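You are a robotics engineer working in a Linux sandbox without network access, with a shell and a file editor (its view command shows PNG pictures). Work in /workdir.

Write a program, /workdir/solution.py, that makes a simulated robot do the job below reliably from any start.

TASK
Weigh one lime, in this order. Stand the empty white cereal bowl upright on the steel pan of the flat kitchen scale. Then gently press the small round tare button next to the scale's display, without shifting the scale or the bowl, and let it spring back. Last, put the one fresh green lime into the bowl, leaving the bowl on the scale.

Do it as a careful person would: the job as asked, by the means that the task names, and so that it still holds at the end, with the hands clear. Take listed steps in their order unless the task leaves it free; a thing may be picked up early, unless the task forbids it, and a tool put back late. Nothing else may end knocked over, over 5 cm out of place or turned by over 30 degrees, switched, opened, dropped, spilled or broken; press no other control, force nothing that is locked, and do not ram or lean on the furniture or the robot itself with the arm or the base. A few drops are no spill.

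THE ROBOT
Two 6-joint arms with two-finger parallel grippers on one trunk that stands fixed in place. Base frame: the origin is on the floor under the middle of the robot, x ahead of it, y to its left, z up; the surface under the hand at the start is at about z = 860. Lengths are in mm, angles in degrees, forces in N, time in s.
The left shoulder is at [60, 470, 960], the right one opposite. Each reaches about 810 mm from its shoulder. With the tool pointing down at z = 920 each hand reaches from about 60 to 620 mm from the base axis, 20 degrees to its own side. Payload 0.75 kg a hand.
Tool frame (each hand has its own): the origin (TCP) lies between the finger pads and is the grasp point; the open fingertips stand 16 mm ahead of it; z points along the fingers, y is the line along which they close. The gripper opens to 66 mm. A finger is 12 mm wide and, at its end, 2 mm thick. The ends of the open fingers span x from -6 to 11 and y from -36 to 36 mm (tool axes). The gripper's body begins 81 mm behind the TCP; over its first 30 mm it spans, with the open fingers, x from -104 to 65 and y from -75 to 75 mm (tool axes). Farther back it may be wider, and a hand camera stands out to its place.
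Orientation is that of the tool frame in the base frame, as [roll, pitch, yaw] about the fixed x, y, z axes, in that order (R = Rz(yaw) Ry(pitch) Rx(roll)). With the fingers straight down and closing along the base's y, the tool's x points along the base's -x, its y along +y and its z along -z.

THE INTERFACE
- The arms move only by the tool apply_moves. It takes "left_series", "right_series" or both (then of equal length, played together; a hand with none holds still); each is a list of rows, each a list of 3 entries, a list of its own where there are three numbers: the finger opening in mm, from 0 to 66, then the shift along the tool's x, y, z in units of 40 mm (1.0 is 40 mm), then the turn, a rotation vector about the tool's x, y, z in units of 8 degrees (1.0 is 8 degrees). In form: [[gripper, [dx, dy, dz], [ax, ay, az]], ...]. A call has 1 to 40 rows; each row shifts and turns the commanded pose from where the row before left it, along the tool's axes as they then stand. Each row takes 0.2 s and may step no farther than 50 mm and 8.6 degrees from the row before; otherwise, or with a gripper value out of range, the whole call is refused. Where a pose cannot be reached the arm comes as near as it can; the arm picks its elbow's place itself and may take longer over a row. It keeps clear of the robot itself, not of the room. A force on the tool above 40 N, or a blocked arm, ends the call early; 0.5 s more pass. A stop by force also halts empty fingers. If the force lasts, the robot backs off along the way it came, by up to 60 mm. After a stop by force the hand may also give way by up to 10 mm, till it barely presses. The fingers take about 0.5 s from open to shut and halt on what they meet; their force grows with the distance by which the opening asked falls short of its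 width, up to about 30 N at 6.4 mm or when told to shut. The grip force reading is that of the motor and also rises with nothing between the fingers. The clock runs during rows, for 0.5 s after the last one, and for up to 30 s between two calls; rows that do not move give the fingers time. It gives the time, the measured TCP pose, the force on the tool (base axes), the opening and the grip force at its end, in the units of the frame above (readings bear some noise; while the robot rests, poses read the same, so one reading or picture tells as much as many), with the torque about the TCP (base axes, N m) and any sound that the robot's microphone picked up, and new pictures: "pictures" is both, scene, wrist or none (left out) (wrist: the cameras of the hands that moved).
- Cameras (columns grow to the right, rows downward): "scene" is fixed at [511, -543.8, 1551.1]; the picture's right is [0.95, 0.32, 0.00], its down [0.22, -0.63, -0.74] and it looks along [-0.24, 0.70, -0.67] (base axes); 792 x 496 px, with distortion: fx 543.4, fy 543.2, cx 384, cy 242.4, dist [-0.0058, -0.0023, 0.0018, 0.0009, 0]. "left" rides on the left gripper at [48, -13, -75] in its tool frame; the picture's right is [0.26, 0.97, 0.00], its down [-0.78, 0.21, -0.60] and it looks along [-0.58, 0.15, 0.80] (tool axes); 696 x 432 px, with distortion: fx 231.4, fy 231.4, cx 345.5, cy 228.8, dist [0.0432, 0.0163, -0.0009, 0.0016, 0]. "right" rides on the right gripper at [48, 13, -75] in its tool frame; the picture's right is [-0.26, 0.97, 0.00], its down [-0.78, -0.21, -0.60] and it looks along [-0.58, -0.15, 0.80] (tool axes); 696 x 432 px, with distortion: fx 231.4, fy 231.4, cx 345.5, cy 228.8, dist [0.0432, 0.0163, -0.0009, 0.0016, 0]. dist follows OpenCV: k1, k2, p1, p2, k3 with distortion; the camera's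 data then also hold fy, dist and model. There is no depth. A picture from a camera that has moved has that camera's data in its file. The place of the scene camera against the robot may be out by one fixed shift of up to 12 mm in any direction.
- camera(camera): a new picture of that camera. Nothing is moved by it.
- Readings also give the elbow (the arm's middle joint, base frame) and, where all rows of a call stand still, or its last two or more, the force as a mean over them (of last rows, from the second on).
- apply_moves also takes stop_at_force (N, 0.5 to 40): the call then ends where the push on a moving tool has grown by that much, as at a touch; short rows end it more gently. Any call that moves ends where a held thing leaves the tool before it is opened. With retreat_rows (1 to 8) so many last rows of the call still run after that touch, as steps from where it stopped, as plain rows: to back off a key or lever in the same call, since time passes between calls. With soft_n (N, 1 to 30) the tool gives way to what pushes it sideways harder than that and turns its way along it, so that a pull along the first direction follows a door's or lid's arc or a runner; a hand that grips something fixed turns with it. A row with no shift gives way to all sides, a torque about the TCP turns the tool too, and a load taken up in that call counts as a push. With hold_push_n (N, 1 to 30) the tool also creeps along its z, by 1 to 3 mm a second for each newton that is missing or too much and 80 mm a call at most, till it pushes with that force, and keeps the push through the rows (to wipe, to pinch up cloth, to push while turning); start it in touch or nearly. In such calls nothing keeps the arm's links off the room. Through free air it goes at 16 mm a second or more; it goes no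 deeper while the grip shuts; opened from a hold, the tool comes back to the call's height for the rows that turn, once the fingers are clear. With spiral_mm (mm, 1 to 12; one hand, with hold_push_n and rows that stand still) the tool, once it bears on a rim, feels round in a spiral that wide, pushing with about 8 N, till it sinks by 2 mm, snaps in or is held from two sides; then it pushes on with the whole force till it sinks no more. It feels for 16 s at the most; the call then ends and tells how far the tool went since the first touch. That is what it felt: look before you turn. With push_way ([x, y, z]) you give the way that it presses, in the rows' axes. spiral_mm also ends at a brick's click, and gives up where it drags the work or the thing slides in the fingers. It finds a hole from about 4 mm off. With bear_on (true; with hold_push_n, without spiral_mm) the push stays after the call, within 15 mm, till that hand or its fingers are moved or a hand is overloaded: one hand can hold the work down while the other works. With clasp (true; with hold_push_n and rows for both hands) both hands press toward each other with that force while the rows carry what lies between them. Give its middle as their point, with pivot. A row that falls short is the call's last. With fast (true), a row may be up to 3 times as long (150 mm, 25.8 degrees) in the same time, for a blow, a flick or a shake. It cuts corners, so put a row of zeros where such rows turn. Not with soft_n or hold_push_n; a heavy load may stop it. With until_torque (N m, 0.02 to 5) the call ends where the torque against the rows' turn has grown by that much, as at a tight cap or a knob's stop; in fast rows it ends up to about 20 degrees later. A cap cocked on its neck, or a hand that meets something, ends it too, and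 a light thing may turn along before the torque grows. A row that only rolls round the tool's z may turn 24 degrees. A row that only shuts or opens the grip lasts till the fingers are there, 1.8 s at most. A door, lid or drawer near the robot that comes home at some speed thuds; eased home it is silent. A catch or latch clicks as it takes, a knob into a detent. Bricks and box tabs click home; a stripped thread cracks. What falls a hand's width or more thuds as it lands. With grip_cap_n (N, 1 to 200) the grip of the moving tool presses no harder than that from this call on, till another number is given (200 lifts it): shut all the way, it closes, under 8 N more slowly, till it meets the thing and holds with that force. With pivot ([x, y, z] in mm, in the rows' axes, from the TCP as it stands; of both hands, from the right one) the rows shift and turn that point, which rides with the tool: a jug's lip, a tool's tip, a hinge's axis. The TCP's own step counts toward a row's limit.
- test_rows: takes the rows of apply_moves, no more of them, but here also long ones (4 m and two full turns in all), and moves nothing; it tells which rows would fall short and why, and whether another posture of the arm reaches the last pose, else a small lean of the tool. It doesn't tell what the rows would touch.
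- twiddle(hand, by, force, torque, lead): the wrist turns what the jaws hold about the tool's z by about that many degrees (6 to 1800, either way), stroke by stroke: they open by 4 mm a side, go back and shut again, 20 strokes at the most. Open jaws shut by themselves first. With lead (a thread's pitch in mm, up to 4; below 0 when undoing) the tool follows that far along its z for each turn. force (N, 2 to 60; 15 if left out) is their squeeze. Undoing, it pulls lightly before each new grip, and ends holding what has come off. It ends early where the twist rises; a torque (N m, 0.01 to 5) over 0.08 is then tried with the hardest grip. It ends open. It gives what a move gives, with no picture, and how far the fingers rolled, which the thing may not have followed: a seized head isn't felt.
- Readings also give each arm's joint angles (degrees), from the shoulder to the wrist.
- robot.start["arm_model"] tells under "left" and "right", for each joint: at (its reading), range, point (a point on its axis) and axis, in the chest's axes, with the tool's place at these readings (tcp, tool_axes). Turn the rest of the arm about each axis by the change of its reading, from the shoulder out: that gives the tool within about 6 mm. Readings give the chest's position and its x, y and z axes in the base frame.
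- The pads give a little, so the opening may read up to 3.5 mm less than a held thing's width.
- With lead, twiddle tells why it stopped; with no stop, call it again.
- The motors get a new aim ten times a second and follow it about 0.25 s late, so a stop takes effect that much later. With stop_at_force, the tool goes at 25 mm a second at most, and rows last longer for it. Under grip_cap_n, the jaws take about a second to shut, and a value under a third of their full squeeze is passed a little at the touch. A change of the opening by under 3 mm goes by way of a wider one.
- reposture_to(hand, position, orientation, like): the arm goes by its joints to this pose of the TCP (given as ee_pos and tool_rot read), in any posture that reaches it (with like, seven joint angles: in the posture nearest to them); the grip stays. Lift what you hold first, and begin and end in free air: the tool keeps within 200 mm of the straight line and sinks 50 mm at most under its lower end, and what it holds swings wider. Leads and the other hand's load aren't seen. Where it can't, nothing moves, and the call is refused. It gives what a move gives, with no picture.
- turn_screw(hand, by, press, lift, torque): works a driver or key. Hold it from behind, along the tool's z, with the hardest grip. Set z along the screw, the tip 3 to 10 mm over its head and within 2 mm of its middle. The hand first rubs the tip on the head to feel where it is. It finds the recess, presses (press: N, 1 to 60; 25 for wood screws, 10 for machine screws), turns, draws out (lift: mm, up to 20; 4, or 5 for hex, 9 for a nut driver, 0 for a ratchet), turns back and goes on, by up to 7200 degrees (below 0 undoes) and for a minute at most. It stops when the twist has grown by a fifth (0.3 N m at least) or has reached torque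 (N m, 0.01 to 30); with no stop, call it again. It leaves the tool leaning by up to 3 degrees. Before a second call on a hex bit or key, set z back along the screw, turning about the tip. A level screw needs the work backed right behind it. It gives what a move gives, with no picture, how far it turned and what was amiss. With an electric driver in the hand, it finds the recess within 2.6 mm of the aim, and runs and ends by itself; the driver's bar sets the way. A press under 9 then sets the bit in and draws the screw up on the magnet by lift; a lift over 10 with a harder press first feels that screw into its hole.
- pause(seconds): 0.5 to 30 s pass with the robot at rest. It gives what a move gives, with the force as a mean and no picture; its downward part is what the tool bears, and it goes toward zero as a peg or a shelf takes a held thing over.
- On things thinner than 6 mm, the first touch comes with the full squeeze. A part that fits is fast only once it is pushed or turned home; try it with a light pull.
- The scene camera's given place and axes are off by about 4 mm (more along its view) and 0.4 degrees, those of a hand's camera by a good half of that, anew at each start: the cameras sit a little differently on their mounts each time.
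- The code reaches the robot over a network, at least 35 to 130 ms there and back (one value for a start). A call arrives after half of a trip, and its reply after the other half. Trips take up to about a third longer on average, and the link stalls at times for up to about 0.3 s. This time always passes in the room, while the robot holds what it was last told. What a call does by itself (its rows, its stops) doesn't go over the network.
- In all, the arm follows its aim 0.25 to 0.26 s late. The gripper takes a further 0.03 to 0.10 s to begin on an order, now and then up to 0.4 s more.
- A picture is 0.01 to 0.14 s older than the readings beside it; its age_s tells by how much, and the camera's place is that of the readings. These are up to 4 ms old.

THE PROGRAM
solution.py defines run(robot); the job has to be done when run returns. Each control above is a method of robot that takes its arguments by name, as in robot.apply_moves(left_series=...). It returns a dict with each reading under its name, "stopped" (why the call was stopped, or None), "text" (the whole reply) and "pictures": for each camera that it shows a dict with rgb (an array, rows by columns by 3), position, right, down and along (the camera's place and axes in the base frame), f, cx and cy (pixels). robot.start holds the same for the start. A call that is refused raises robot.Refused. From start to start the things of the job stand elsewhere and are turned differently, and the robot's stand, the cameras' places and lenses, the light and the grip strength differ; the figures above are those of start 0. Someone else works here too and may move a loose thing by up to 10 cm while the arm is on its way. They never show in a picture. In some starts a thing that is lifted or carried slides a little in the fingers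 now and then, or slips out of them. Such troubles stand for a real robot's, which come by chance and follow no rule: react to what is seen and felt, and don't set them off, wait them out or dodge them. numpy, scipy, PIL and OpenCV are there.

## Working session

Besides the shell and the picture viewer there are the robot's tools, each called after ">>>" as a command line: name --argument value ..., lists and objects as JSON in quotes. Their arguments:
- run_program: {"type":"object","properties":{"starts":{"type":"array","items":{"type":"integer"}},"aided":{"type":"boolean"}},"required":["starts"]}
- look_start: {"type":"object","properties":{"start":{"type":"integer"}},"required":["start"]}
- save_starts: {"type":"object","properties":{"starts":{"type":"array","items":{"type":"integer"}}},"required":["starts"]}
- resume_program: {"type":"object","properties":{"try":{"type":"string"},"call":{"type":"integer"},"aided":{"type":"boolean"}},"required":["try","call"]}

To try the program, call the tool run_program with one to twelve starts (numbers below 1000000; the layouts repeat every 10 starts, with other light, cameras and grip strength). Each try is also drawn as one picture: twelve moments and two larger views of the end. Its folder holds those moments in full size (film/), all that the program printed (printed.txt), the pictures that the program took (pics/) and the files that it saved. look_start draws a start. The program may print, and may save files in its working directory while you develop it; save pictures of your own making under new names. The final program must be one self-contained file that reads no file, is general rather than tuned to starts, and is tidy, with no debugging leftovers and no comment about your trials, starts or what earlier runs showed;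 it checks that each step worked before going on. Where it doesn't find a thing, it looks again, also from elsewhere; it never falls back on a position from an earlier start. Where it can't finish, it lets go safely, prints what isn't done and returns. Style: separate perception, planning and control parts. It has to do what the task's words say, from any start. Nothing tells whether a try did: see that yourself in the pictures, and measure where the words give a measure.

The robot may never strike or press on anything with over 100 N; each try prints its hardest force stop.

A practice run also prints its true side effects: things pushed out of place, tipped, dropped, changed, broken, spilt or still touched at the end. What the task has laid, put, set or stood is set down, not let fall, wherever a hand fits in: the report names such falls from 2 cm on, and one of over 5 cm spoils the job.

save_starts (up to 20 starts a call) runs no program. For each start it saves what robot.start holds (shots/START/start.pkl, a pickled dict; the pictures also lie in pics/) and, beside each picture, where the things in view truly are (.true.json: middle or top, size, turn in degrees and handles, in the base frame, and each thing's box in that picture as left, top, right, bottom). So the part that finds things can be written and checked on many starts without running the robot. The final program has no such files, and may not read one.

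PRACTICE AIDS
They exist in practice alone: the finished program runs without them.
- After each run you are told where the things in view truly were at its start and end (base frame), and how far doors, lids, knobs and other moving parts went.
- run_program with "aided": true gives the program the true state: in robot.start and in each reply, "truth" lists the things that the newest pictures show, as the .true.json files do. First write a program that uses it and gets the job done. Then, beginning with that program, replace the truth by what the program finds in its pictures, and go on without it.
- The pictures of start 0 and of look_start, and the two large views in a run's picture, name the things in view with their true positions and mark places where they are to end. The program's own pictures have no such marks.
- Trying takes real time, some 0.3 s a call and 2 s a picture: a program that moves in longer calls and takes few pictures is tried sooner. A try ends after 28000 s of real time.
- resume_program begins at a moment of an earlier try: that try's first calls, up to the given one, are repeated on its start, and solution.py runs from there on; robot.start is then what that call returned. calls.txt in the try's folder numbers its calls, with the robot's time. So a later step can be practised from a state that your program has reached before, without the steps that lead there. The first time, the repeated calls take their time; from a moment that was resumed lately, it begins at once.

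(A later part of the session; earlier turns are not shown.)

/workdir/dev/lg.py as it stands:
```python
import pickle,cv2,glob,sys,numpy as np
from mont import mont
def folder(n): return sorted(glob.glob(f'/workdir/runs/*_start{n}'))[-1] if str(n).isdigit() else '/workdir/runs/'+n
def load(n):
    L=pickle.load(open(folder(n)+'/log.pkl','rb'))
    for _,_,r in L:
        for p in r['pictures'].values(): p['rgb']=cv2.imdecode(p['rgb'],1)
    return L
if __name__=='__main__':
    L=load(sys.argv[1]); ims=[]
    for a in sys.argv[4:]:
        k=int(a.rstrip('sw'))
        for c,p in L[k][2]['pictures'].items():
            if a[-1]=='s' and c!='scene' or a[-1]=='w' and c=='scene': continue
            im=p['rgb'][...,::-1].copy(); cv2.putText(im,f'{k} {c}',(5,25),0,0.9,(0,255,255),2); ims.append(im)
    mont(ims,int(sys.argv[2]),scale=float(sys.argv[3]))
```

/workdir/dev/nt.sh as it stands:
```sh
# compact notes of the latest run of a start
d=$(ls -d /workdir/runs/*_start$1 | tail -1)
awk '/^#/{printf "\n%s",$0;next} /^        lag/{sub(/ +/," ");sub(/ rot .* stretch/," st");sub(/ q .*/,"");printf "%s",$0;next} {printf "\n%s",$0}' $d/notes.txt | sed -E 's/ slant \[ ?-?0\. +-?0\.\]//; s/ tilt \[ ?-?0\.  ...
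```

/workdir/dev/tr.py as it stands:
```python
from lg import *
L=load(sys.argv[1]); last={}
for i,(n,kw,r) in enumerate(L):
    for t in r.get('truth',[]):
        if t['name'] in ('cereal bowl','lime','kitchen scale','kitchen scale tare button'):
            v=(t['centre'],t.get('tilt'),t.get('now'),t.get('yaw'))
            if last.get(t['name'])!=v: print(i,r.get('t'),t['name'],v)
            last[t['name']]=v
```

```bash
cd /workdir/dev; sed -n 344,748p sol.py
```

```text
    found = []
    for _ in range(3):
        peak = np.unravel_index(best.argmax(), best.shape)
        found.append(Pose(grid[peak], best_yaw[peak], around.slant))
        best[np.linalg.norm(grid - grid[peak], axis=-1) < 10] = -1
    return found


def best_of(sightings, support=0.68, seen=0.27):
    good = [s for s in sightings if s is not None and s.support >= support and s.seen >= seen]
    return max(good, key=lambda s: (s.support - 0.4) * s.seen, default=None)


def match(view, outline, around, radius, yaws=(0.0,)):
    """The sighting of a flat outline within radius of a pose, or None."""
    reach = np.clip(3 + 4 * view.pixels_per_mm(around.position), 6, 12)
    fits = [fit_outline(view, outline, guess, reach, 8.0, 10.0 if len(yaws) > 1 else 0.01, view.tilt_doubt)
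            for guess in search_outline(view, outline, around, radius, yaws)]
    return best_of(fit for fit in fits
                   if abs(fit.position[2] - around.position[2]) < 28 and np.linalg.norm(fit.tilt) < 9)


def track_scale(view, last, radius=60, twist=9):
    return match(view, scale_outline, last, radius, last.yaw + np.arange(-twist, twist + 1, 3))


def track_bowl(view, last):
    return match(view, bowl_outline, last, 90)


def track_bowl_past_lime(view, last):
    """As track_bowl, for a hand that holds the lime."""
    return track_bowl(view.without(view.pivot + 36 * STAR), last)


def find_carried_bowl(view, expected, heading):
    """The bowl in the fingers, put at its expected height; it may droop on its far side, along the heading."""
    droops = (Pose(expected.position - 1.3 * droop * UP, 0, droop * level(heading + 90)[:2]) for droop in (2, 11, 20))
    bowl = best_of(match(view, bowl_outline, around, 50) for around in droops)
    return bowl and replace(bowl, position=view.point_at(view.project(bowl.position), expected.position[2]))


def find_scale(view, last):
    everywhere = Pose(WORK_CENTRE + SCALE_HEIGHT * UP)
    return last and track_scale(view, last) or match(view, scale_outline, everywhere, WORK_RADIUS, range(-180, 180, 4))


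def find_bowl(view):
    """The bowl's rim: upright on the counter or the scale, or else leaning between the two."""
    def search(rise, slant):
        return match(view, bowl_outline, Pose(WORK_CENTRE + (BOWL_HEIGHT + rise) * UP, 0, slant), WORK_RADIUS)

    upright = best_of(search(rise, np.zeros(2)) for rise in (0, SCALE_HEIGHT))
    if upright and upright.support > 0.8:
        return upright
    slants = (lean * level(way)[:2] for lean in (13, 24) for way in np.arange(0.0, 360, 40))
    leaning = best_of((search(SCALE_HEIGHT / 2, slant) for slant in slants), 0.8)
    return leaning if leaning and np.linalg.norm(leaning.slant) > 6 else upright


def find_scale_and_bowl(view, last_scale):
    """Both sightings, either of which may be None; what the bowl stands on settles its distance."""
    bowl = find_bowl(view)
    scale = find_scale(view.without(bowl.place(BOWL_SURFACE)) if bowl else view, last_scale)
    if scale and bowl and np.linalg.norm(bowl.slant) < 1:
        pixel, rim_z = view.project(bowl.position), scale.position[2] + BOWL_HEIGHT
        on_scale = view.point_at(pixel, rim_z)
        bowl.position = on_scale if over_scale(on_scale, scale) else view.point_at(pixel, rim_z - SCALE_HEIGHT)
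    return scale, bowl


def lime_patches(view):
    """The middle pixels of the strongly yellow-green patches, largest first."""
    hue, saturation, value = np.moveaxis(cv2.cvtColor(cv2.GaussianBlur(view.rgb, (0, 0), 0.8), cv2.COLOR_RGB2HSV), -1, 0)
    chroma = saturation * value * ((hue > 52) & (hue < 100) & (saturation > 0.3))
    mask = cv2.morphologyEx((chroma > 0.16).astype(np.uint8), cv2.MORPH_OPEN, np.ones((3, 3)))
    _, labels, stats, _ = cv2.connectedComponentsWithStats(mask)
    middles = []
    for label in 1 + np.argsort(-stats[1:, cv2.CC_STAT_AREA])[:4]:
        patch = labels == label
        strong = np.percentile(chroma[patch], 85)
        if patch.sum() >= 60 and strong > 0.25:
            middles.append(cv2.minEnclosingCircle(np.argwhere(patch & (chroma > 0.5 * strong))[:, ::-1].copy())[0])
    return middles


def match_lime(view, guesses):
    fits = [fit_outline(view, lime_outline, Pose(guess, yaw), 3 + 7 * view.pixels_per_mm(guess), 4.0, 60.0, 0.01)
            for guess in guesses for yaw in (0.0, 60.0, 120.0)]
    return best_of(fits, support=0.6, seen=0.4)


def track_lime(view, last):
    guesses = (view.point_at(pixel, last.position[2]) for pixel in lime_patches(view))
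    return match_lime(view, [guess for guess in guesses if gap(guess, last.position) < 130])


def find_lime(view, scale, bowl):
    """The lime where it rests: in the bowl, on the scale or on the counter."""
    def resting_place(pixel):
        in_bowl = view.point_at(pixel, bowl.position[2] - LIME_DEPTH_IN_BOWL)
        on_scale = view.point_at(pixel, scale.position[2] + LIME_RADII[2])
        if gap(in_bowl, bowl.position) < 45:
            return in_bowl
        return on_scale if over_scale(on_scale, scale) else view.point_at(pixel, on_scale[2] - SCALE_HEIGHT)

    guesses = map(resting_place, lime_patches(view))
    return match_lime(view, [guess for guess in guesses if gap(guess, WORK_CENTRE) < 1.4 * WORK_RADIUS])


def reads_zero(view, scale):
    """Whether the display's text is as short as a lone zero with its unit; None where it can't be read."""
    cell = 0.5
    display = Pose(scale.place(DISPLAY_CENTRE), scale.yaw)
    flat, valid, _ = laid_flat(view, display, np.subtract(DISPLAY_HALF, 2.5), cell)
    light = flat[..., 0]
    paper, ink = np.percentile(light, [80, 3])
    columns = np.flatnonzero((light < (paper + ink) / 2).sum(0) >= 3)
    if valid.mean() < 0.9 or paper - ink < 15 or len(columns) < 10:
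        return None
    return bool(np.ptp(columns) * cell < 1.2 * ZERO_TEXT_WIDTH)


# ----------------------------------------------------------------------------------------------------
# Planning
# ----------------------------------------------------------------------------------------------------

EASY_STRETCH = 588.0
FULL_STRETCH = 599.0
MAX_SPIN = 160.0
TCP = np.zeros(3)
LIME_IN_HAND = np.array([3.0, 0.0, 6.0])
PAD_CENTRE = np.array([5.0, 0.0, 0.0])
RIM_GRIP_RADIUS = 70.0
RIM_GRIP_DEPTH = 20.0
RIM_OPENING = 56.0
BOWL_CARRY_HEIGHT = 55.0
BOWL_HOVER_HEIGHT = 38.0
LIME_CARRY_HEIGHT = 62.0
RELEASE_OPENING = 54.0


def bearing(side, point):
    x, y, _ = point - SHOULDERS[side]
    return math.degrees(math.atan2(y, x))


def outward(side):
    return 1 if side == "left" else -1


def reaching(side, target, held, lean, spin, swing=0.0):
    """The pose that brings the tool point held to the target, the fingers leaning away from the shoulder.

    With no spin the camera is on the shoulder's side; swing turns the whole hand about the vertical.
    """
    heading = bearing(side, target) + swing
    pose = HandPose(np.zeros(3), heading - spin, lean * level(heading - 90)[:2])
    return pose.shifted(target - pose.place(held))


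def stretch(hand, pose):
    return np.linalg.norm(pose.tilted(hand.tilt).place(WRIST) - SHOULDERS[hand.side])


def reachable(hand, pose):
    """Whether the arm stays well bent; a stretched arm's friction reads as force, so lean is spent first."""
    return stretch(hand, pose) <= hand.stretch_limit - np.interp(np.linalg.norm(pose.slant), (20, 38), (20, 0))


def within_reach(side, pose):
    """The pose, drawn toward the shoulder as far as the arm's length asks."""
    offset = pose.place(WRIST) - SHOULDERS[side]
    excess = math.hypot(*offset[:2]) - math.sqrt(max(FULL_STRETCH ** 2 - offset[2] ** 2, 0))
    return pose.shifted(-max(excess, 0) * unit(offset * [1, 1, 0]))


def best_side(*needs):
    """The arm with the least far to reach, for (point, extra length that its pose asks) pairs."""
    return min(SHOULDERS, key=lambda side: max(gap(point, SHOULDERS[side]) + extra for point, extra in needs))


def parking_pose(side):
    return HandPose(np.array([265.0, 320.0 * outward(side), 1120.0]), -90.0 * outward(side))


def lookout_poses(side):
    places = (((330, 160), 0), ((400, 20), 0), ((380, 300), 40), ((330, 160), -70), ((330, 160), 70))
    return [reaching(side, np.array([x, y * outward(side), 1090.0]), TCP, 10, spin * outward(side))
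            for (x, y), spin in places]


def hand_points(opening):
    """Points on the fingers, the camera and the face of the gripper's body."""
    sections = np.array([[(x, side * (opening / 2 + y), z) for x in xs for y in (0, thickness) for side in (-1, 1)]
                         for z, xs, thickness in ((16, (-4, 10), 2), (-55, (-13, 32), 26), (-81, (-20, 32), 42))])
    fingers = [np.linspace(sections[0], sections[1], 10), np.linspace(sections[1], sections[2], 4)]
    camera = [(x, y, -66) for x in (42, 60) for y in (-22, 0, 22)]
    body = [(x, y, -81) for x in np.linspace(-104, 65, 9) for y in np.linspace(-75, 75, 8)]
    return np.vstack([*np.concatenate(fingers), camera, body])


def room_to_bowl(points, bowl):
    local = bowl.local(points)
    wall = np.concatenate([np.linspace(a, b, 3) for a, b in zip(BOWL_WALL, BOWL_WALL[1:])])
    return np.linalg.norm(np.c_[np.hypot(local[:, 0], local[:, 1]), local[:, 2]][:, None] - wall, axis=-1).min()


def room_to_scale(points, scale):
    local = scale.local(points)
    return np.linalg.norm(np.maximum(np.c_[np.abs(local[:, :2]) - SCALE_HALF, local[:, 2]], 0), axis=1).min()


def swept(pose, points):
    """The hand's points along the last stretch of its way in."""
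    return np.vstack([pose.backed(distance).place(points) for distance in (0, 20, 45)])


def best_option(options):
    """The pose of the best (merit, pose) pair, or None."""
    return max(options, key=lambda option: option[0], default=(0, None))[1]


def rim_grip(side, bowl, around=0.0):
    """The fingers astride the bowl's wall and along it, so many degrees around from the shoulder's side."""
    heading = bearing(side, bowl.position) + around
    upright = HandPose(np.zeros(3), heading - 90 * outward(side), WALL_SLOPE * level(heading - 90)[:2])
    tipped = Pose(bowl.position, 0, bowl.slant)
    axes = tipped.axes @ upright.axes
    target = tipped.place(-RIM_GRIP_RADIUS * level(heading) - RIM_GRIP_DEPTH * UP)
    return HandPose.from_axes(target - axes @ PAD_CENTRE, axes, upright.yaw)


def bowl_in_hand(hand):
    """Where a rim grip holds the bowl's middle, and the heading from the fingers to it."""
    pose = hand.reading.tilted(-hand.tilt)
    heading = pose.yaw + 90 * outward(hand.side)
    return Pose(pose.place(PAD_CENTRE) + RIM_GRIP_RADIUS * level(heading) + RIM_GRIP_DEPTH * UP), heading


def plan_bowl_grip(hand, bowl, scale):
    """A rim grip on the shoulder's side, or farther around where the hand has no room there."""
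    points, options = hand_points(RIM_OPENING), []
    for around in (0, -20, 20, -40, 40, -60, 60):
        pose = rim_grip(hand.side, bowl, around)
        if stretch(hand, pose) <= EASY_STRETCH:
            way = swept(pose, points)
            room = min(room_to_scale(way, scale), way[:, 2].min() - scale.position[2] + SCALE_HEIGHT)
            options.append((min(room, 14) - abs(around) / 8, pose))
    return best_option(options)


def lime_side(lime, goal):
    return best_side((lime.position, 80), (goal, 0))


def bowl_place(scale, lime):
    """The pan's middle, or a little short of it where the lime's arm would have far to reach."""
    place = scale.place(PAN_CENTRE) + BOWL_HEIGHT * UP
    if lime:
        side = lime_side(lime, place)
        place = place - np.clip(gap(place, SHOULDERS[side]) - 670, 0, 14) * level(bearing(side, place))
    return Pose(place)


def plan_bowl_carry(start, goal):
    """Level and well clear of the scale's edge, then down a little over the pan."""
    return start.toward(goal, 0.6).at_height(goal.position[2] + BOWL_CARRY_HEIGHT), goal.shifted(BOWL_HOVER_HEIGHT * UP)


def plan_press(hand, scale, bowl):
    """The shut fingertips on the button, with the display in view and the hand clear of the bowl."""
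    points, options = hand_points(0), []
    for lean in (22, 12, 30, 38, 46):
        for spin in (0, -40, 40, -80, 80):
            tip = np.array([4 + 4 * math.cos(math.radians(spin)), 0, 16])
            pose = reaching(hand.side, scale.place(BUTTON_TOP), tip, lean, spin)
            if reachable(hand, pose):
                room = room_to_bowl(swept(pose, points), bowl)
                options.append((min(room, 18) - abs(spin) / 10 - abs(lean - 22) / 4, pose))
    return best_option(options)


def plan_lime_grip(hand, lime, scale, bowl):
    """A grip across the lime's short side that keeps the hand off the scale, the bowl and the ground."""
    points, options = hand_points(FULL_OPENING), []
    heading = bearing(hand.side, lime.position)
    for lean in (8, 0, 16, 24, 32, 40):
        for twist in np.arange(-180.0, 180, 15):
            spin = wrapped(heading - lime.yaw + twist)
            pose = reaching(hand.side, lime.position, LIME_IN_HAND, lean, spin)
            pose = pose.shifted(max(lime.position[2] - LIME_RADII[2] + 9 - pose.place(points)[:, 2].min(), 0) * UP)
            if abs(spin) <= MAX_SPIN and reachable(hand, pose):
                way = swept(pose, points)
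                room = min(room_to_bowl(way, bowl), room_to_scale(way, scale))
                lifted = pose.place(LIME_IN_HAND)[2] - lime.position[2]
                bother = abs(wrapped(twist, 180)) / 8 + abs(lean - 8) / 8 + abs(pose.yaw - hand.reading.yaw) / 60
                options.append((min(room, 20) - bother - lifted, pose))
    return best_option(options)


def plan_lime_release(hand, bowl):
    """The lime just over the bowl's floor, the hand as upright as its reach allows.

    The fingers' slim side is turned to the near rim; a swing keeps the wrist's roll off its end stop.
    """
    points = hand_points(RELEASE_OPENING)
    way = math.copysign(1, bearing(hand.side, hand.reading.position) - hand.reading.yaw)
    for over_floor in range(6, 17):
        target = bowl.position - (LIME_DEPTH_IN_BOWL - over_floor) * UP
        poses = (reaching(hand.side, target, LIME_IN_HAND, lean, 180 * way, 10 * way) for lean in range(18, 50))
        pose = next((pose for pose in poses if reachable(hand, pose)), None)
        if pose is None or room_to_bowl(pose.place(points), bowl) > 13.5:
            break
    return pose


def plan_lime_carry(grip, entry, bowl):
    """Low over the counter while the hand turns, and up only just short of the bowl."""
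    low = grip.position[2] + LIME_CARRY_HEIGHT
    share = np.clip((gap(grip.position, bowl.position) - 150) / max(gap(grip.position, entry.position), 1), 0, 1)
    if share == 0:
        return (grip.at_height(entry.position[2] + 20),)
    near = replace(grip.toward(entry, share), yaw=entry.yaw)
    return grip.at_height(low), near.at_height(low), near.at_height(entry.position[2] + 15)


def stands_on_pan(bowl, scale, tolerance):
    return gap(bowl.position, scale.place(PAN_CENTRE)) < tolerance and np.linalg.norm(bowl.slant) < 6


def lies_in(lime, bowl):
    return lime is not None and gap(lime.position, bowl.position) < 45 and lime.position[2] < bowl.position[2]


# ----------------------------------------------------------------------------------------------------
# Control
# ----------------------------------------------------------------------------------------------------

MAX_ROWS = 40
JOINT_SLACK = 28.0
FREE_LAG = 5.0
EMPTY_OPENING = 1.2
CLEAR_Z = 1030.0
LAG_LOW, LAG_HIGH = np.array([-11.0, -11.0, -38.0]), np.array([11.0, 11.0, 18.0])


class Setback(Exception):
    """Something went wrong that another attempt may mend."""


class Arm:
    """One arm. Its rows step a commanded pose, the aim, which the soft joints trail; so that aim is tracked."""

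    def __init__(self, robot, side):
        self.robot, self.side = robot, side
        self.tilt, self.doubt = np.zeros(2), 4.0
        self.stretch_limit = EASY_STRETCH
        self.taken_from, self.held_width = None, 0.0
        self._take(robot.start, bearing(side, np.array(robot.start[side + "_ee_pos"])))
        self.aim, self.grip = self.reading, min(max(self.opening, 0.0), FULL_OPENING)

    def _take(self, reply, near_yaw):
        axes = Rotation.from_euler("xyz", reply[self.side + "_tool_rot"], degrees=True).as_matrix()
        self.reading = HandPose.from_axes(np.array(reply[self.side + "_ee_pos"], float), axes, near_yaw)
        self.opening = reply[self.side + "_gripper_width"]
        self.reply = reply

    def _row(self, before, after):
        shift = before.local(after.position) / 40
        twist = Rotation.from_matrix(before.axes.T @ after.axes).as_rotvec(degrees=True) / 8
        return [float(self.grip), shift.tolist(), twist.tolist()]

    def _follow(self, aims, step=25.0, rest=0, pictures="none"):
        path = [self.aim]
        for aim in aims:
            start = path[-1]
            angle = math.hypot(aim.yaw - start.yaw, np.linalg.norm(aim.slant - start.slant))
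            count = max(1, math.ceil(np.linalg.norm(aim.position - start.position) / step), math.ceil(angle / 7))
            path += [within_reach(self.side, start.toward(aim, (k + 1) / count)) for k in range(count)]
        path += [path[-1]] * rest
        for first in range(0, len(path) - 1, MAX_ROWS):
            part = path[first:first + MAX_ROWS + 1]
            rows = [self._row(before, after) for before, after in zip(part, part[1:])]
            shown = pictures if first + MAX_ROWS + 1 >= len(path) else "none"
            reply = self.robot.apply_moves(**{self.side + "_series": rows}, pictures=shown)
            self._take(reply, bearing(self.side, part[-1].position) if reply["stopped"] else part[-1].yaw)
            lag = self.reading.position - part[-1].position
            self.aim = self.reading if reply["stopped"] else part[-1].shifted(lag - np.clip(lag, LAG_LOW, LAG_HIGH))
            if self.taken_from is not None and not self.holding:
                self.taken_from = None
                raise Setback(f"the {self.side} hand lost what it held")
            if reply["stopped"]:
                self.stretch_limit = max(self.stretch_limit - 8, EASY_STRETCH - 24)
                raise Setback(f"the {self.side} arm was stopped ({reply['stopped']})")

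    def _anchor(self):
        """Commands the aim outright: rows only step it, and the start or a stop leave it uncertain."""
        angles = Rotation.from_matrix(self.aim.axes).as_euler("xyz", degrees=True)
        reply = self.robot.reposture_to(hand=self.side, position=self.aim.position.tolist(),
                                        orientation=angles.tolist(), like=self.reply[self.side + "_joint angles"])
        self._take(reply, self.aim.yaw)

    @property
    def holding(self):
```

```bash
cd /workdir/dev; sh nt.sh 5 | head -90; python3 tr.py 5
```

```text
#1 t3.3 l n13 [266.4, 320.1, 1118.9] F[8.2, -7.2, 7.8] w66.2/0.0 lag [ 1.4 0.1 -1.1] st 441
#2 t4.1 l n0 [265.4, 319.4, 1118.5] F[3.6, -1.9, 4.8] w66.2/0.0 {'hand': 'left', 'position': [265.0, 320.0, 1120.0], 'orientation': [-179.99999999999997, 0.0, 90.00000000000003], 'like': [35.7, -18.5, 0.0, 97.9, 0.3, 101
#3 t7.3 r n13 [267.9, -319.3, 1119.3] F[9.0, 8.8, 6.7] w66.3/0.0 lag [ 2.9 0.7 -0.7] st 441
#4 t8.2 r n0 [266.6, -319.4, 1118.3] F[5.6, 2.6, 6.6] w66.3/0.0 {'hand': 'right', 'position': [265.0, -320.0, 1120.0], 'orientation': [179.99999999999997, 0.0, -90.00000000000003], 'like': [35.6, -18.5, 0.0, 97.7, 0.4, 1
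#5 tNone {'camera': 'scene'} ['scene'] 
 find_scale_and_bowl: [532.9 -13.3 885.2] yaw 0.0 sup 0.98 seen 1.00 (2.8s)
 find_scale_and_bowl: [491.5 186.5 935.2] yaw -0.0 sup 1.00 seen 0.84 (2.8s)
 find_lime: [ 342.3 -222.6 890.9] yaw 1.6 sup 0.95 seen 1.00 (0.1s)
#6 t15.2 l n15 [457.7, 71.9, 1078.0] F[-18.2, 18.7, -12.1] w66.2/0.0 ['left'] lag [-0.5 1.5 -5.5] st 586
 track_scale: [528.7 -20.2 880. ] yaw -0.7 tilt [-3.7 2.7] sup 0.97 seen 0.97 (0.4s)
#7 t18.2 l n10 [386.1, 241.4, 1038.6] F[11.2, -8.1, 2.6] w55.9/0.1 ['left'] lag [ 1.9 -2.3 -12.3] st 430
 track_bowl: [493.8 177.9 933.5] yaw 0.0 tilt [-3.5 3.1] sup 0.89 seen 0.84 (0.2s)
#8 t20.1 l n5 [402.9, 232.2, 1006.4] F[0.5, 0.1, 6.2] w55.9/0.1 ['left'] lag [-2.3 0.7 0.8] st 423
 track_bowl: [494. 179.5 934. ] yaw 0.0 tilt [-3.4 3.3] sup 0.90 seen 0.81 (0.2s)
#9 t21.7 l n4 [413.7, 226.1, 970.4] F[0.3, -1.8, 6.0] w55.9/0.0 ['left'] lag [-2.3 0.4 -0. ] st 417
 track_bowl: [570.9 135.6 933.1] yaw 0.0 tilt [-4.2 2.6] sup 0.93 seen 0.69 (0.2s)
#10 t23.3 l n4 [407.1, 232.9, 1009.8] F[0.9, -1.7, -8.4] w55.9/0.1 lag [ -1.2 -1.1 -20.2] st 439
#11 t24.9 l n5 [465.0, 199.6, 1048.2] F[-13.7, 8.7, -6.5] w55.9/0.1 ['left'] lag [-1.7 1.7 -5.8] st 506
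 track_bowl: [571.7 129.1 930.6] yaw 0.0 tilt [-4.1 2.6] sup 0.95 seen 0.85 (0.1s)
#12 t26.7 l n5 [482.9, 184.7, 1000.9] F[0.6, -0.7, 6.1] w55.9/0.0 ['left'] lag [ 0.2 2.4 -1.8] st 499
 track_bowl: [571.9 130.7 931. ] yaw -0.0 tilt [-4.1 2.6] sup 0.96 seen 0.80 (0.2s)
#13 t28.5 l n4 [492.4, 178.3, 965.5] F[1.4, -1.1, 6.3] w55.9/0.1 ['left'] lag [-1.3 1.8 -1.9] st 495
 track_bowl: [571.4 130.7 929.5] yaw -0.0 tilt [-4. 1.9] sup 0.96 seen 0.77 (0.2s)
#14 t30.5 l n6 [506.7, 165.1, 903.9] F[-12.6, 8.8, 1.2] w55.9/0.1 lag [-4.9 1.6 -7.5] st 495
#15 t31.3 l n1 [510.5, 163.6, 904.4] F[-15.0, 9.0, -0.9] w55.9/0.0 lag [-4.7 -0.1 -7. ] st 498
#16 t32.9 l n3 [514.3, 165.5, 906.3] F[-3.8, 2.8, 4.9] w11.5/32.8 lag [-0.9 1.8 -5.1] st 498
#17 t34.7 l n6 [506.8, 167.6, 945.8] F[2.3, -0.9, -12.5] w8.8/32.8 lag [ -3.5 2.3 -37.2] st 518
 expected [572.2 140.2 971. ]
#18 tNone {'camera': 'scene'} ['scene'] 
 find_carried_bowl: [569.3 139.6 971. ] yaw -0.0 slant [4.1 9.9] sup 0.96 seen 0.43 (0.6s)
>>> Setback: the bowl slid in the fingers.
#19 t36.5 l n2 [511.8, 165.6, 952.8] F[-13.8, 8.4, -4.6] w8.8/32.9 lag [ -6. 2.4 -14.7] st 521
#20 t37.5 l n2 [516.5, 163.7, 936.9] F[0.9, -1.1, 3.2] w8.8/33.1 lag [-3.8 0.6 -8.1] st 515
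#21 t38.3 l n1 [515.0, 166.2, 928.0] F[2.3, -1.2, 3.1] w8.8/33.0 lag [ -3.1 1.3 -10.4] st 510
#22 t39.5 l n2 [515.3, 166.1, 925.5] F[1.2, -1.7, 3.8] w8.8/33.2 lag [-2.4 1.6 -9.4] st 509
#23 t40.5 l n2 [515.4, 166.3, 922.3] F[1.8, -1.1, 3.5] w8.8/32.8 lag [-1.8 2.1 -9.1] st 507
#24 t41.5 l n2 [514.9, 166.5, 919.0] F[2.0, -0.8, 3.6] w8.8/32.3 lag [-1.8 2.7 -8.9] st 506
#25 t42.5 l n2 [515.1, 166.0, 917.8] F[2.9, -1.4, 5.4] w8.8/32.5 lag [-1.3 2.7 -6.6] st 505
#26 t43.5 l n2 [516.0, 165.5, 916.5] F[8.2, -3.2, 8.7] w8.8/33.1 lag [ 0. 2.4 -4.4] st 504
#27 t44.5 l n2 [516.4, 165.2, 915.6] F[8.8, -4.4, 11.0] w8.8/32.9 lag [ 1.3 2.1 -1.8] st 502
#28 t45.5 l n2 [516.2, 165.0, 915.1] F[8.8, -4.0, 11.9] w8.8/32.8 lag [2.1 1.8 1.2] st 500
#29 t46.9 l n3 [512.7, 164.5, 911.0] F[1.7, -1.1, 5.0] w39.0/0.0 lag [-1.4 1.3 -2.9] st 500
#30 t49.1 l n8 [490.5, 186.8, 1002.4] F[0.7, -1.4, -7.3] w39.0/0.1 lag [ -1.2 0.6 -27.6] st 517
#31 t52.1 l n12 [271.8, 317.8, 1114.4] F[12.3, -5.5, 6.3] w66.1/0.0 lag [ 6.8 -2.2 -5.6] st 439
#32 t52.9 l n0 [268.3, 317.9, 1113.7] F[11.8, -5.9, 5.9] w66.1/0.0 {'hand': 'left', 'position': [265.0, 320.0, 1120.0], 'orientation': [-178.1195625821454, 3.9753261978470134, 90.06526678748392], 'like': [32.4, -17.5, 0.
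#33 tNone {'camera': 'scene'} ['scene'] 
 track_scale: [533. -13.2 885.7] yaw -0.0 sup 0.98 seen 0.88 (0.3s)
 find_scale_and_bowl: [533. -13.2 885.7] yaw -0.0 sup 0.98 seen 0.88 (0.9s)
 find_scale_and_bowl: [569.2 139.6 935.7] yaw -0.0 sup 0.94 seen 0.73 (0.9s)
 find_lime: [ 342.7 -222.3 891.3] yaw 174.7 sup 0.95 seen 1.00 (0.2s)
#34 t57.9 l n15 [457.2, 64.0, 1070.9] F[-18.0, 18.6, -11.3] w66.1/0.1 ['left'] lag [ 1.8 -0.9 -7.9] st 579
 track_scale: [528.3 -19.2 880.2] yaw -0.2 tilt [-4.1 2.4] sup 0.93 seen 0.86 (0.3s)
#35 t60.5 l n8 [464.0, 195.7, 1029.2] F[15.7, -11.5, 4.1] w55.8/0.1 ['left'] lag [ 3.3 -1. -21.9] st 500
 track_bowl: [571.9 131.2 930.2] yaw -0.0 tilt [-4.2 2.6] sup 0.95 seen 0.81 (0.2s)
#36 t62.4 l n5 [483.3, 183.6, 998.8] F[-0.1, -1.5, 6.1] w55.8/0.1 ['left'] lag [ 0.5 -0.6 -3.5] st 498
 track_bowl: [572.2 132.3 930.9] yaw -0.0 tilt [-4.2 2.6] sup 0.96 seen 0.80 (0.2s)
#37 t64.1 l n4 [492.2, 177.9, 964.2] F[0.6, -0.1, 5.0] w55.8/0.0 ['left'] lag [-1.7 -0. -3.1] st 494
 track_bowl: [571.9 132.9 930.2] yaw 0.0 tilt [-4.1 2.2] sup 0.94 seen 0.77 (0.2s)
#38 t66.0 l n5 [507.8, 169.8, 906.3] F[-14.3, 8.9, 0.9] w55.8/0.1 lag [-4.6 2.6 -7. ] st 495
#39 t66.8 l n1 [513.1, 166.5, 906.8] F[-14.7, 9.4, -1.6] w55.8/0.0 lag [-2.3 1.9 -6.5] st 499
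#40 t68.3 l n3 [515.6, 166.4, 908.3] F[-5.1, 5.1, 4.4] w11.1/33.3 lag [ 0.2 1.8 -5. ] st 499
#41 t70.2 l n6 [507.9, 169.9, 945.8] F[2.3, -0.6, -12.0] w9.0/33.2 lag [ -2.8 2.7 -37.4] st 518
 expected [574. 141.8 971.3]
#42 tNone {'camera': 'scene'} ['scene'] 
 find_carried_bowl: [568.9 141.3 971.3] yaw 0.0 slant [4.2 2.7] sup 0.92 seen 0.43 (0.6s)
 track_scale: [533. -13.7 885.2] yaw -0.0 sup 0.97 seen 0.62 (0.3s)
#43 t74.1 l n10 [491.6, 27.9, 950.9] F[-9.6, 9.4, -2.9] w9.0/32.6 lag [ -1.4 1.4 -15.3] st 580
 expected [549.4 -12.1 976.4]
#44 tNone {'camera': 'scene'} ['scene'] 
 find_carried_bowl: [543.7 -12.9 976.4] yaw -0.0 slant [5.4 5. ] sup 0.94 seen 0.62 (0.6s)
 track_scale: [533.1 -12.3 886.8] yaw 0.0 sup 1.00 seen 0.31 (0.4s)
#45 t76.1 l n1 [497.2, 26.9, 950.5] F[-22.0, 21.3, -8.0] w9.0/32.9 lag [ -2.8 1. -15.7] st 585
#46 t77.1 l n2 [498.1, 26.3, 950.6] F[-1.7, 0.5, 2.2] w9.0/33.5 lag [ -2.6 0.2 -12.1] st 584
#47 t78.1 l n2 [498.6, 27.5, 943.3] F[5.8, -6.3, 3.0] w9.0/32.9 lag [ -2.4 0.9 -15.9] st 583
#48 t79.1 l n2 [498.6, 27.3, 939.9] F[3.7, -5.3, 3.4] w9.0/33.0 lag [ -2.4 0.8 -15.8] st 582
#49 t80.1 l n2 [498.5, 27.6, 937.1] F[5.1, -5.8, 3.2] w9.0/32.4 lag [ -2.5 1.1 -15.1] st 581
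#50 t81.1 l n2 [500.2, 26.7, 935.7] F[13.1, -13.8, 7.0] w9.0/33.9 lag [ -0.9 0.4 -13. ] st 580
#51 t82.1 l n2 [500.6, 26.2, 934.6] F[16.0, -16.3, 9.0] w9.0/33.0 lag [ 0.3 -0.4 -10.6] st 578
#52 t83.1 l n2 [500.6, 26.6, 934.0] F[15.2, -15.0, 10.4] w9.0/33.2 lag [ 1.3 -0.6 -7.7] st 576
#53 t84.1 l n2 [500.3, 27.1, 932.9] F[19.1, -17.1, 11.4] w9.0/33.4 lag [ 2. -0.4 -5.3] st 574
#54 t85.1 l n2 [500.4, 27.5, 932.1] F[17.0, -16.1, 11.5] w9.0/32.8 lag [ 2.9 -0.1 -2.6] st 573
#55 t86.1 l n2 [500.0, 27.2, 931.3] F[14.9, -12.9, 14.3] w9.1/33.0 lag [ 3.4 -0.3 0.1] st 571
#56 t87.1 l n2 [499.8, 27.6, 929.5] F[14.8, -11.4, 15.0] w9.4/33.0 lag [3.8 0.1 1.8] st 570
#57 t88.5 l n3 [496.3, 28.9, 922.0] F[2.0, -0.7, 4.1] w39.5/0.1 lag [ 0.3 1.4 -5.7] st 570
#58 t90.5 l n7 [480.8, 48.9, 993.7] F[1.4, -1.1, -7.6] w39.5/0.1 lag [ -0.2 -1.2 -36.3] st 581
#59 t94.1 l n15 [269.4, 315.3, 1113.3] F[10.1, -7.5, 4.8] w65.5/0.0 lag [ 4.4 -4.7 -6.7] st 439
#60 t94.9 l n0 [269.0, 316.9, 1113.3] F[8.9, -6.3, 3.2] w65.5/0.0 {'hand': 'left', 'position': [265.0, 320.0, 1120.0], 'orientation': [-177.7508322198134, 4.080713166991826, 90.08013913221343], 'like': [32.7, -17.6, 0.0,
#61 tNone {'camera': 'scene'} ['scene'] 
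 track_scale: [533.2 -12.7 886.2] yaw 0.1 sup 0.98 seen 0.77 (0.2s)
0 0.0 cereal bowl ([490.0, 180.0, 894.0], 0, None, -90.0)
0 0.0 kitchen scale tare button ([444.0, -75.0, 879.0], None, -0.0, None)
0 0.0 lime ([340.0, -230.0, 883.0], 0, None, -170.0)
0 0.0 kitchen scale ([530.0, -20.0, 869.0], 0, None, -90.0)
9 21.7 cereal bowl ([566.0, 130.0, 894.0], 0, None, -95.0)
16 32.9 cereal bowl ([569.0, 128.0, 895.0], 2, None, -97.0)
17 34.7 cereal bowl ([560.0, 132.0, 924.0], 11, None, -99.0)
19 36.5 cereal bowl ([566.0, 130.0, 932.0], 10, None, -98.0)
20 37.5 cereal bowl ([570.0, 127.0, 917.0], 9, None, -98.0)
21 38.3 cereal bowl ([568.0, 130.0, 908.0], 9, None, -98.0)
22 39.5 cereal bowl ([569.0, 129.0, 906.0], 9, None, -98.0)
23 40.5 cereal bowl ([569.0, 130.0, 903.0], 9, None, -98.0)
24 41.5 cereal bowl ([568.0, 130.0, 899.0], 9, None, -98.0)
25 42.5 cereal bowl ([568.0, 129.0, 899.0], 8, None, -98.0)
26 43.5 cereal bowl ([569.0, 128.0, 898.0], 8, None, -98.0)
27 44.5 cereal bowl ([569.0, 128.0, 898.0], 7, None, -98.0)
29 46.9 cereal bowl ([567.0, 131.0, 894.0], 0, None, -98.0)
40 68.3 cereal bowl ([570.0, 128.0, 895.0], 2, None, -100.0)
41 70.2 cereal bowl ([561.0, 134.0, 923.0], 10, None, -101.0)
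43 74.1 cereal bowl ([538.0, -19.0, 930.0], 8, None, -111.0)
44 None cereal bowl ([538.0, -19.0, 930.0], 7, None, -111.0)
45 76.1 cereal bowl ([544.0, -19.0, 930.0], 7, None, -111.0)
46 77.1 cereal bowl ([545.0, -20.0, 930.0], 7, None, -111.0)
47 78.1 cereal bowl ([545.0, -19.0, 923.0], 8, None, -111.0)
48 79.1 cereal bowl ([545.0, -19.0, 919.0], 8, None, -111.0)
49 80.1 cereal bowl ([545.0, -19.0, 916.0], 8, None, -111.0)
50 81.1 cereal bowl ([546.0, -21.0, 916.0], 7, None, -111.0)
51 82.1 cereal bowl ([547.0, -21.0, 915.0], 6, None, -111.0)
53 84.1 cereal bowl ([546.0, -21.0, 915.0], 5, None, -111.0)
55 86.1 cereal bowl ([546.0, -20.0, 914.0], 4, None, -112.0)
56 87.1 cereal bowl ([546.0, -20.0, 914.0], 4, None, -111.0)
57 88.5 cereal bowl ([546.0, -19.0, 912.0], 0, None, -111.0)
65 104.8 kitchen scale tare button ([444.0, -75.0, 879.0], None, 0.4, None)
66 105.6 kitchen scale tare button ([444.0, -75.0, 879.0], None, 0.3, None)
67 106.6 kitchen scale tare button ([444.0, -75.0, 879.0], None, 0.5, None)
68 107.6 kitchen scale tare button ([444.0, -75.0, 877.0], None, 2.0, None)
70 110.2 kitchen scale tare button ([444.0, -75.0, 879.0], None, -0.0, None)
81 132.3 lime ([340.0, -232.0, 883.0], 3, None, -170.0)
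82 138.4 lime ([448.0, -126.0, 1009.0], 25, None, 54.0)
83 140.2 lime ([509.0, -65.0, 1009.0], 35, None, 54.0)
84 141.9 lime ([522.0, -50.0, 968.0], 34, None, 55.0)
85 143.5 lime ([531.0, -41.0, 943.0], 34, None, 54.0)
86 145.0 lime ([547.0, -20.0, 919.0], 34, None, 54.0)
87 146.4 cereal bowl ([545.0, -21.0, 912.0], 0, None, -109.0)
87 146.4 lime ([553.0, -8.0, 909.0], 0, None, 49.0)
```

```bash
cd /workdir/dev; for s in 24 16; do echo == $s; sh nt.sh $s | grep -E "expected|carried|Setback|track_bowl" | head -24; python3 tr.py $s | grep bowl | head -50; done
```

```text
== 24
 track_bowl: [442.7 178.7 935.1] yaw 0.0 tilt [-2.7 1.1] sup 0.88 seen 0.85 (0.2s)
 track_bowl: [442.2 179.6 936.1] yaw 0.0 tilt [-2.3 1.3] sup 0.92 seen 0.82 (0.2s)
 track_bowl: [378.5 174.2 933.9] yaw 0.0 tilt [-2.8 0.6] sup 1.00 seen 0.54 (0.1s)
 track_bowl: [377.9 169.1 935.7] yaw 0.0 tilt [-2.1 1.1] sup 0.89 seen 0.84 (0.1s)
 track_bowl: [378.3 170.9 936.2] yaw -0.0 tilt [-2. 1.4] sup 0.88 seen 0.82 (0.2s)
 track_bowl: [378.2 172.7 934.6] yaw -0.0 tilt [-2.2 0.9] sup 0.96 seen 0.78 (0.2s)
 expected [380.8 189. 986.7]
 find_carried_bowl: [384.5 188.5 986.7] yaw -0.0 slant [ 3.1 11. ] sup 1.00 seen 0.74 (0.7s)
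>>> Setback: the bowl slid in the fingers.
 track_bowl: [378.7 168. 935.6] yaw 0.0 tilt [-2.4 1.3] sup 0.86 seen 0.86 (0.2s)
 track_bowl: [378.9 170. 936.5] yaw -0.0 tilt [-2.2 1.6] sup 0.89 seen 0.81 (0.2s)
 track_bowl: [378.3 171.4 935.3] yaw -0.0 tilt [-2.2 1.1] sup 0.94 seen 0.78 (0.2s)
 expected [379.2 188.7 987.4]
 find_carried_bowl: [383.3 188.3 987.4] yaw -0.0 slant [3.2 9.3] sup 1.00 seen 0.74 (0.6s)
 expected [501. -2.8 976. ]
 find_carried_bowl: [501.2 -3.1 976. ] yaw -0.0 slant [5.2 4.5] sup 1.00 seen 0.66 (0.4s)
 track_bowl: [499.9 -23.6 942.5] yaw 0.0 tilt [-1.3 0.1] sup 0.89 seen 0.40 (0.2s)
 track_bowl: [500. -23.6 942.6] yaw -0.0 tilt [-1.4 0.1] sup 0.94 seen 0.31 (0.2s)
 track_bowl: [500.7 -23. 942.6] yaw 0.0 tilt [-1.3 0.3] sup 0.97 seen 0.32 (0.2s)
0 0.0 cereal bowl ([440.0, 180.0, 894.0], 0, None, -90.0)
9 21.2 cereal bowl ([377.0, 173.0, 894.0], 0, None, -91.0)
15 31.9 cereal bowl ([377.0, 171.0, 895.0], 1, None, -93.0)
16 33.7 cereal bowl ([372.0, 176.0, 937.0], 7, None, -94.0)
18 35.8 cereal bowl ([379.0, 170.0, 932.0], 5, None, -93.0)
19 36.8 cereal bowl ([377.0, 172.0, 913.0], 5, None, -94.0)
20 37.8 cereal bowl ([376.0, 173.0, 909.0], 5, None, -94.0)
21 38.8 cereal bowl ([377.0, 172.0, 906.0], 5, None, -94.0)
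22 39.8 cereal bowl ([376.0, 173.0, 902.0], 5, None, -94.0)
23 40.9 cereal bowl ([376.0, 173.0, 899.0], 5, None, -94.0)
24 41.9 cereal bowl ([377.0, 172.0, 897.0], 5, None, -93.0)
25 42.9 cereal bowl ([377.0, 171.0, 896.0], 4, None, -93.0)
26 43.9 cereal bowl ([377.0, 171.0, 896.0], 3, None, -93.0)
27 45.0 cereal bowl ([377.0, 171.0, 895.0], 1, None, -93.0)
28 46.6 cereal bowl ([377.0, 171.0, 894.0], 0, None, -93.0)
38 67.3 cereal bowl ([378.0, 170.0, 894.0], 1, None, -94.0)
39 69.1 cereal bowl ([371.0, 177.0, 938.0], 9, None, -95.0)
40 None cereal bowl ([371.0, 176.0, 939.0], 9, None, -95.0)
41 74.2 cereal bowl ([493.0, -15.0, 928.0], 7, None, -99.0)
42 None cereal bowl ([494.0, -15.0, 928.0], 7, None, -99.0)
43 75.9 cereal bowl ([495.0, -19.0, 928.0], 7, None, -99.0)
44 77.0 cereal bowl ([496.0, -20.0, 929.0], 7, None, -99.0)
45 78.0 cereal bowl ([496.0, -20.0, 925.0], 7, None, -99.0)
46 79.0 cereal bowl ([495.0, -20.0, 921.0], 7, None, -99.0)
47 80.1 cereal bowl ([495.0, -20.0, 916.0], 7, None, -99.0)
48 81.1 cereal bowl ([495.0, -20.0, 915.0], 6, None, -99.0)
49 82.2 cereal bowl ([496.0, -21.0, 915.0], 5, None, -99.0)
50 83.2 cereal bowl ([496.0, -21.0, 914.0], 3, None, -99.0)
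51 84.2 cereal bowl ([496.0, -20.0, 912.0], 0, None, -99.0)
52 85.2 cereal bowl ([496.0, -21.0, 912.0], 0, None, -99.0)
53 86.2 cereal bowl ([497.0, -21.0, 912.0], 0, None, -99.0)
56 89.8 cereal bowl ([497.0, -22.0, 912.0], 0, None, -99.0)
== 16
 track_bowl: [433.7 181.9 931.3] yaw -0.0 tilt [2. 1.2] sup 0.92 seen 0.84 (0.2s)
 track_bowl: [435.1 182.4 930.1] yaw -0.0 tilt [2. 1.1] sup 0.94 seen 0.81 (0.2s)
 track_bowl: [436. 182.8 929.1] yaw -0.0 tilt [1.9 0.9] sup 0.95 seen 0.71 (0.2s)
 expected [433.6 189.1 993.2]
 find_carried_bowl: [432. 183.2 993.2] yaw 0.0 slant [11.9 1.6] sup 0.91 seen 0.79 (0.7s)
>>> Setback: the bowl slid in the fingers.
 track_bowl: [432.5 184.7 930.6] yaw 0.0 tilt [1.8 1.2] sup 0.93 seen 0.83 (0.2s)
 track_bowl: [433.9 185.1 930.1] yaw -0.0 tilt [1.8 1.2] sup 0.93 seen 0.81 (0.2s)
 track_bowl: [434.6 185.1 929.3] yaw -0.0 tilt [1.8 1. ] sup 0.95 seen 0.73 (0.2s)
 expected [432.2 187.2 995.1]
 find_carried_bowl: [431.4 191.9 995.1] yaw -0.0 slant [0.9 2.9] sup 0.94 seen 0.77 (0.6s)
 expected [492.4 -9.8 987.9]
 find_carried_bowl: [489.6 -13.4 987.9] yaw 0.0 slant [ 6. -1.6] sup 0.96 seen 0.78 (0.6s)
 track_bowl: [490.7 -17.1 941.1] yaw 0.0 tilt [-1.5 0.6] sup 1.00 seen 0.41 (0.2s)
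 track_bowl: [493.4 -19.3 940.9] yaw 0.0 tilt [-1.4 0.6] sup 0.86 seen 0.32 (0.2s)
 track_bowl: [495.6 -19.7 940.5] yaw -0.0 tilt [-1.4 0.7] sup 1.00 seen 0.32 (0.1s)
0 0.0 cereal bowl ([440.0, 180.0, 894.0], 0, None, -90.0)
12 26.2 cereal bowl ([437.0, 183.0, 895.0], 1, None, -89.0)
13 28.2 cereal bowl ([433.0, 186.0, 945.0], 3, None, -89.0)
15 30.3 cereal bowl ([439.0, 181.0, 937.0], 0, None, -89.0)
16 31.3 cereal bowl ([436.0, 182.0, 916.0], 0, None, -89.0)
17 32.3 cereal bowl ([437.0, 182.0, 913.0], 0, None, -89.0)
18 33.3 cereal bowl ([438.0, 183.0, 910.0], 0, None, -89.0)
19 34.3 cereal bowl ([437.0, 184.0, 906.0], 0, None, -89.0)
20 35.3 cereal bowl ([437.0, 184.0, 901.0], 1, None, -89.0)
21 36.3 cereal bowl ([437.0, 184.0, 899.0], 0, None, -89.0)
22 37.3 cereal bowl ([437.0, 184.0, 895.0], 0, None, -89.0)
23 38.3 cereal bowl ([438.0, 183.0, 894.0], 0, None, -89.0)
24 39.3 cereal bowl ([439.0, 183.0, 894.0], 0, None, -89.0)
35 60.6 cereal bowl ([437.0, 184.0, 895.0], 1, None, -88.0)
36 62.4 cereal bowl ([433.0, 189.0, 940.0], 3, None, -88.0)
38 67.2 cereal bowl ([493.0, -11.0, 934.0], 1, None, -99.0)
40 69.1 cereal bowl ([498.0, -14.0, 934.0], 1, None, -99.0)
41 70.1 cereal bowl ([500.0, -14.0, 934.0], 1, None, -99.0)
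42 71.1 cereal bowl ([499.0, -13.0, 928.0], 1, None, -99.0)
43 72.1 cereal bowl ([498.0, -12.0, 922.0], 2, None, -99.0)
44 73.1 cereal bowl ([498.0, -12.0, 920.0], 2, None, -99.0)
45 74.2 cereal bowl ([498.0, -11.0, 916.0], 2, None, -99.0)
46 75.2 cereal bowl ([499.0, -13.0, 916.0], 1, None, -99.0)
47 76.2 cereal bowl ([499.0, -12.0, 913.0], 1, None, -99.0)
48 77.2 cereal bowl ([499.0, -13.0, 912.0], 0, None, -99.0)
51 80.2 cereal bowl ([499.0, -13.0, 912.0], 1, None, -99.0)
52 81.2 cereal bowl ([499.0, -13.0, 913.0], 1, None, -99.0)
53 82.6 cereal bowl ([500.0, -13.0, 912.0], 0, None, -99.0)
84 141.2 cereal bowl ([495.0, -15.0, 912.0], 0, None, -103.0)
```

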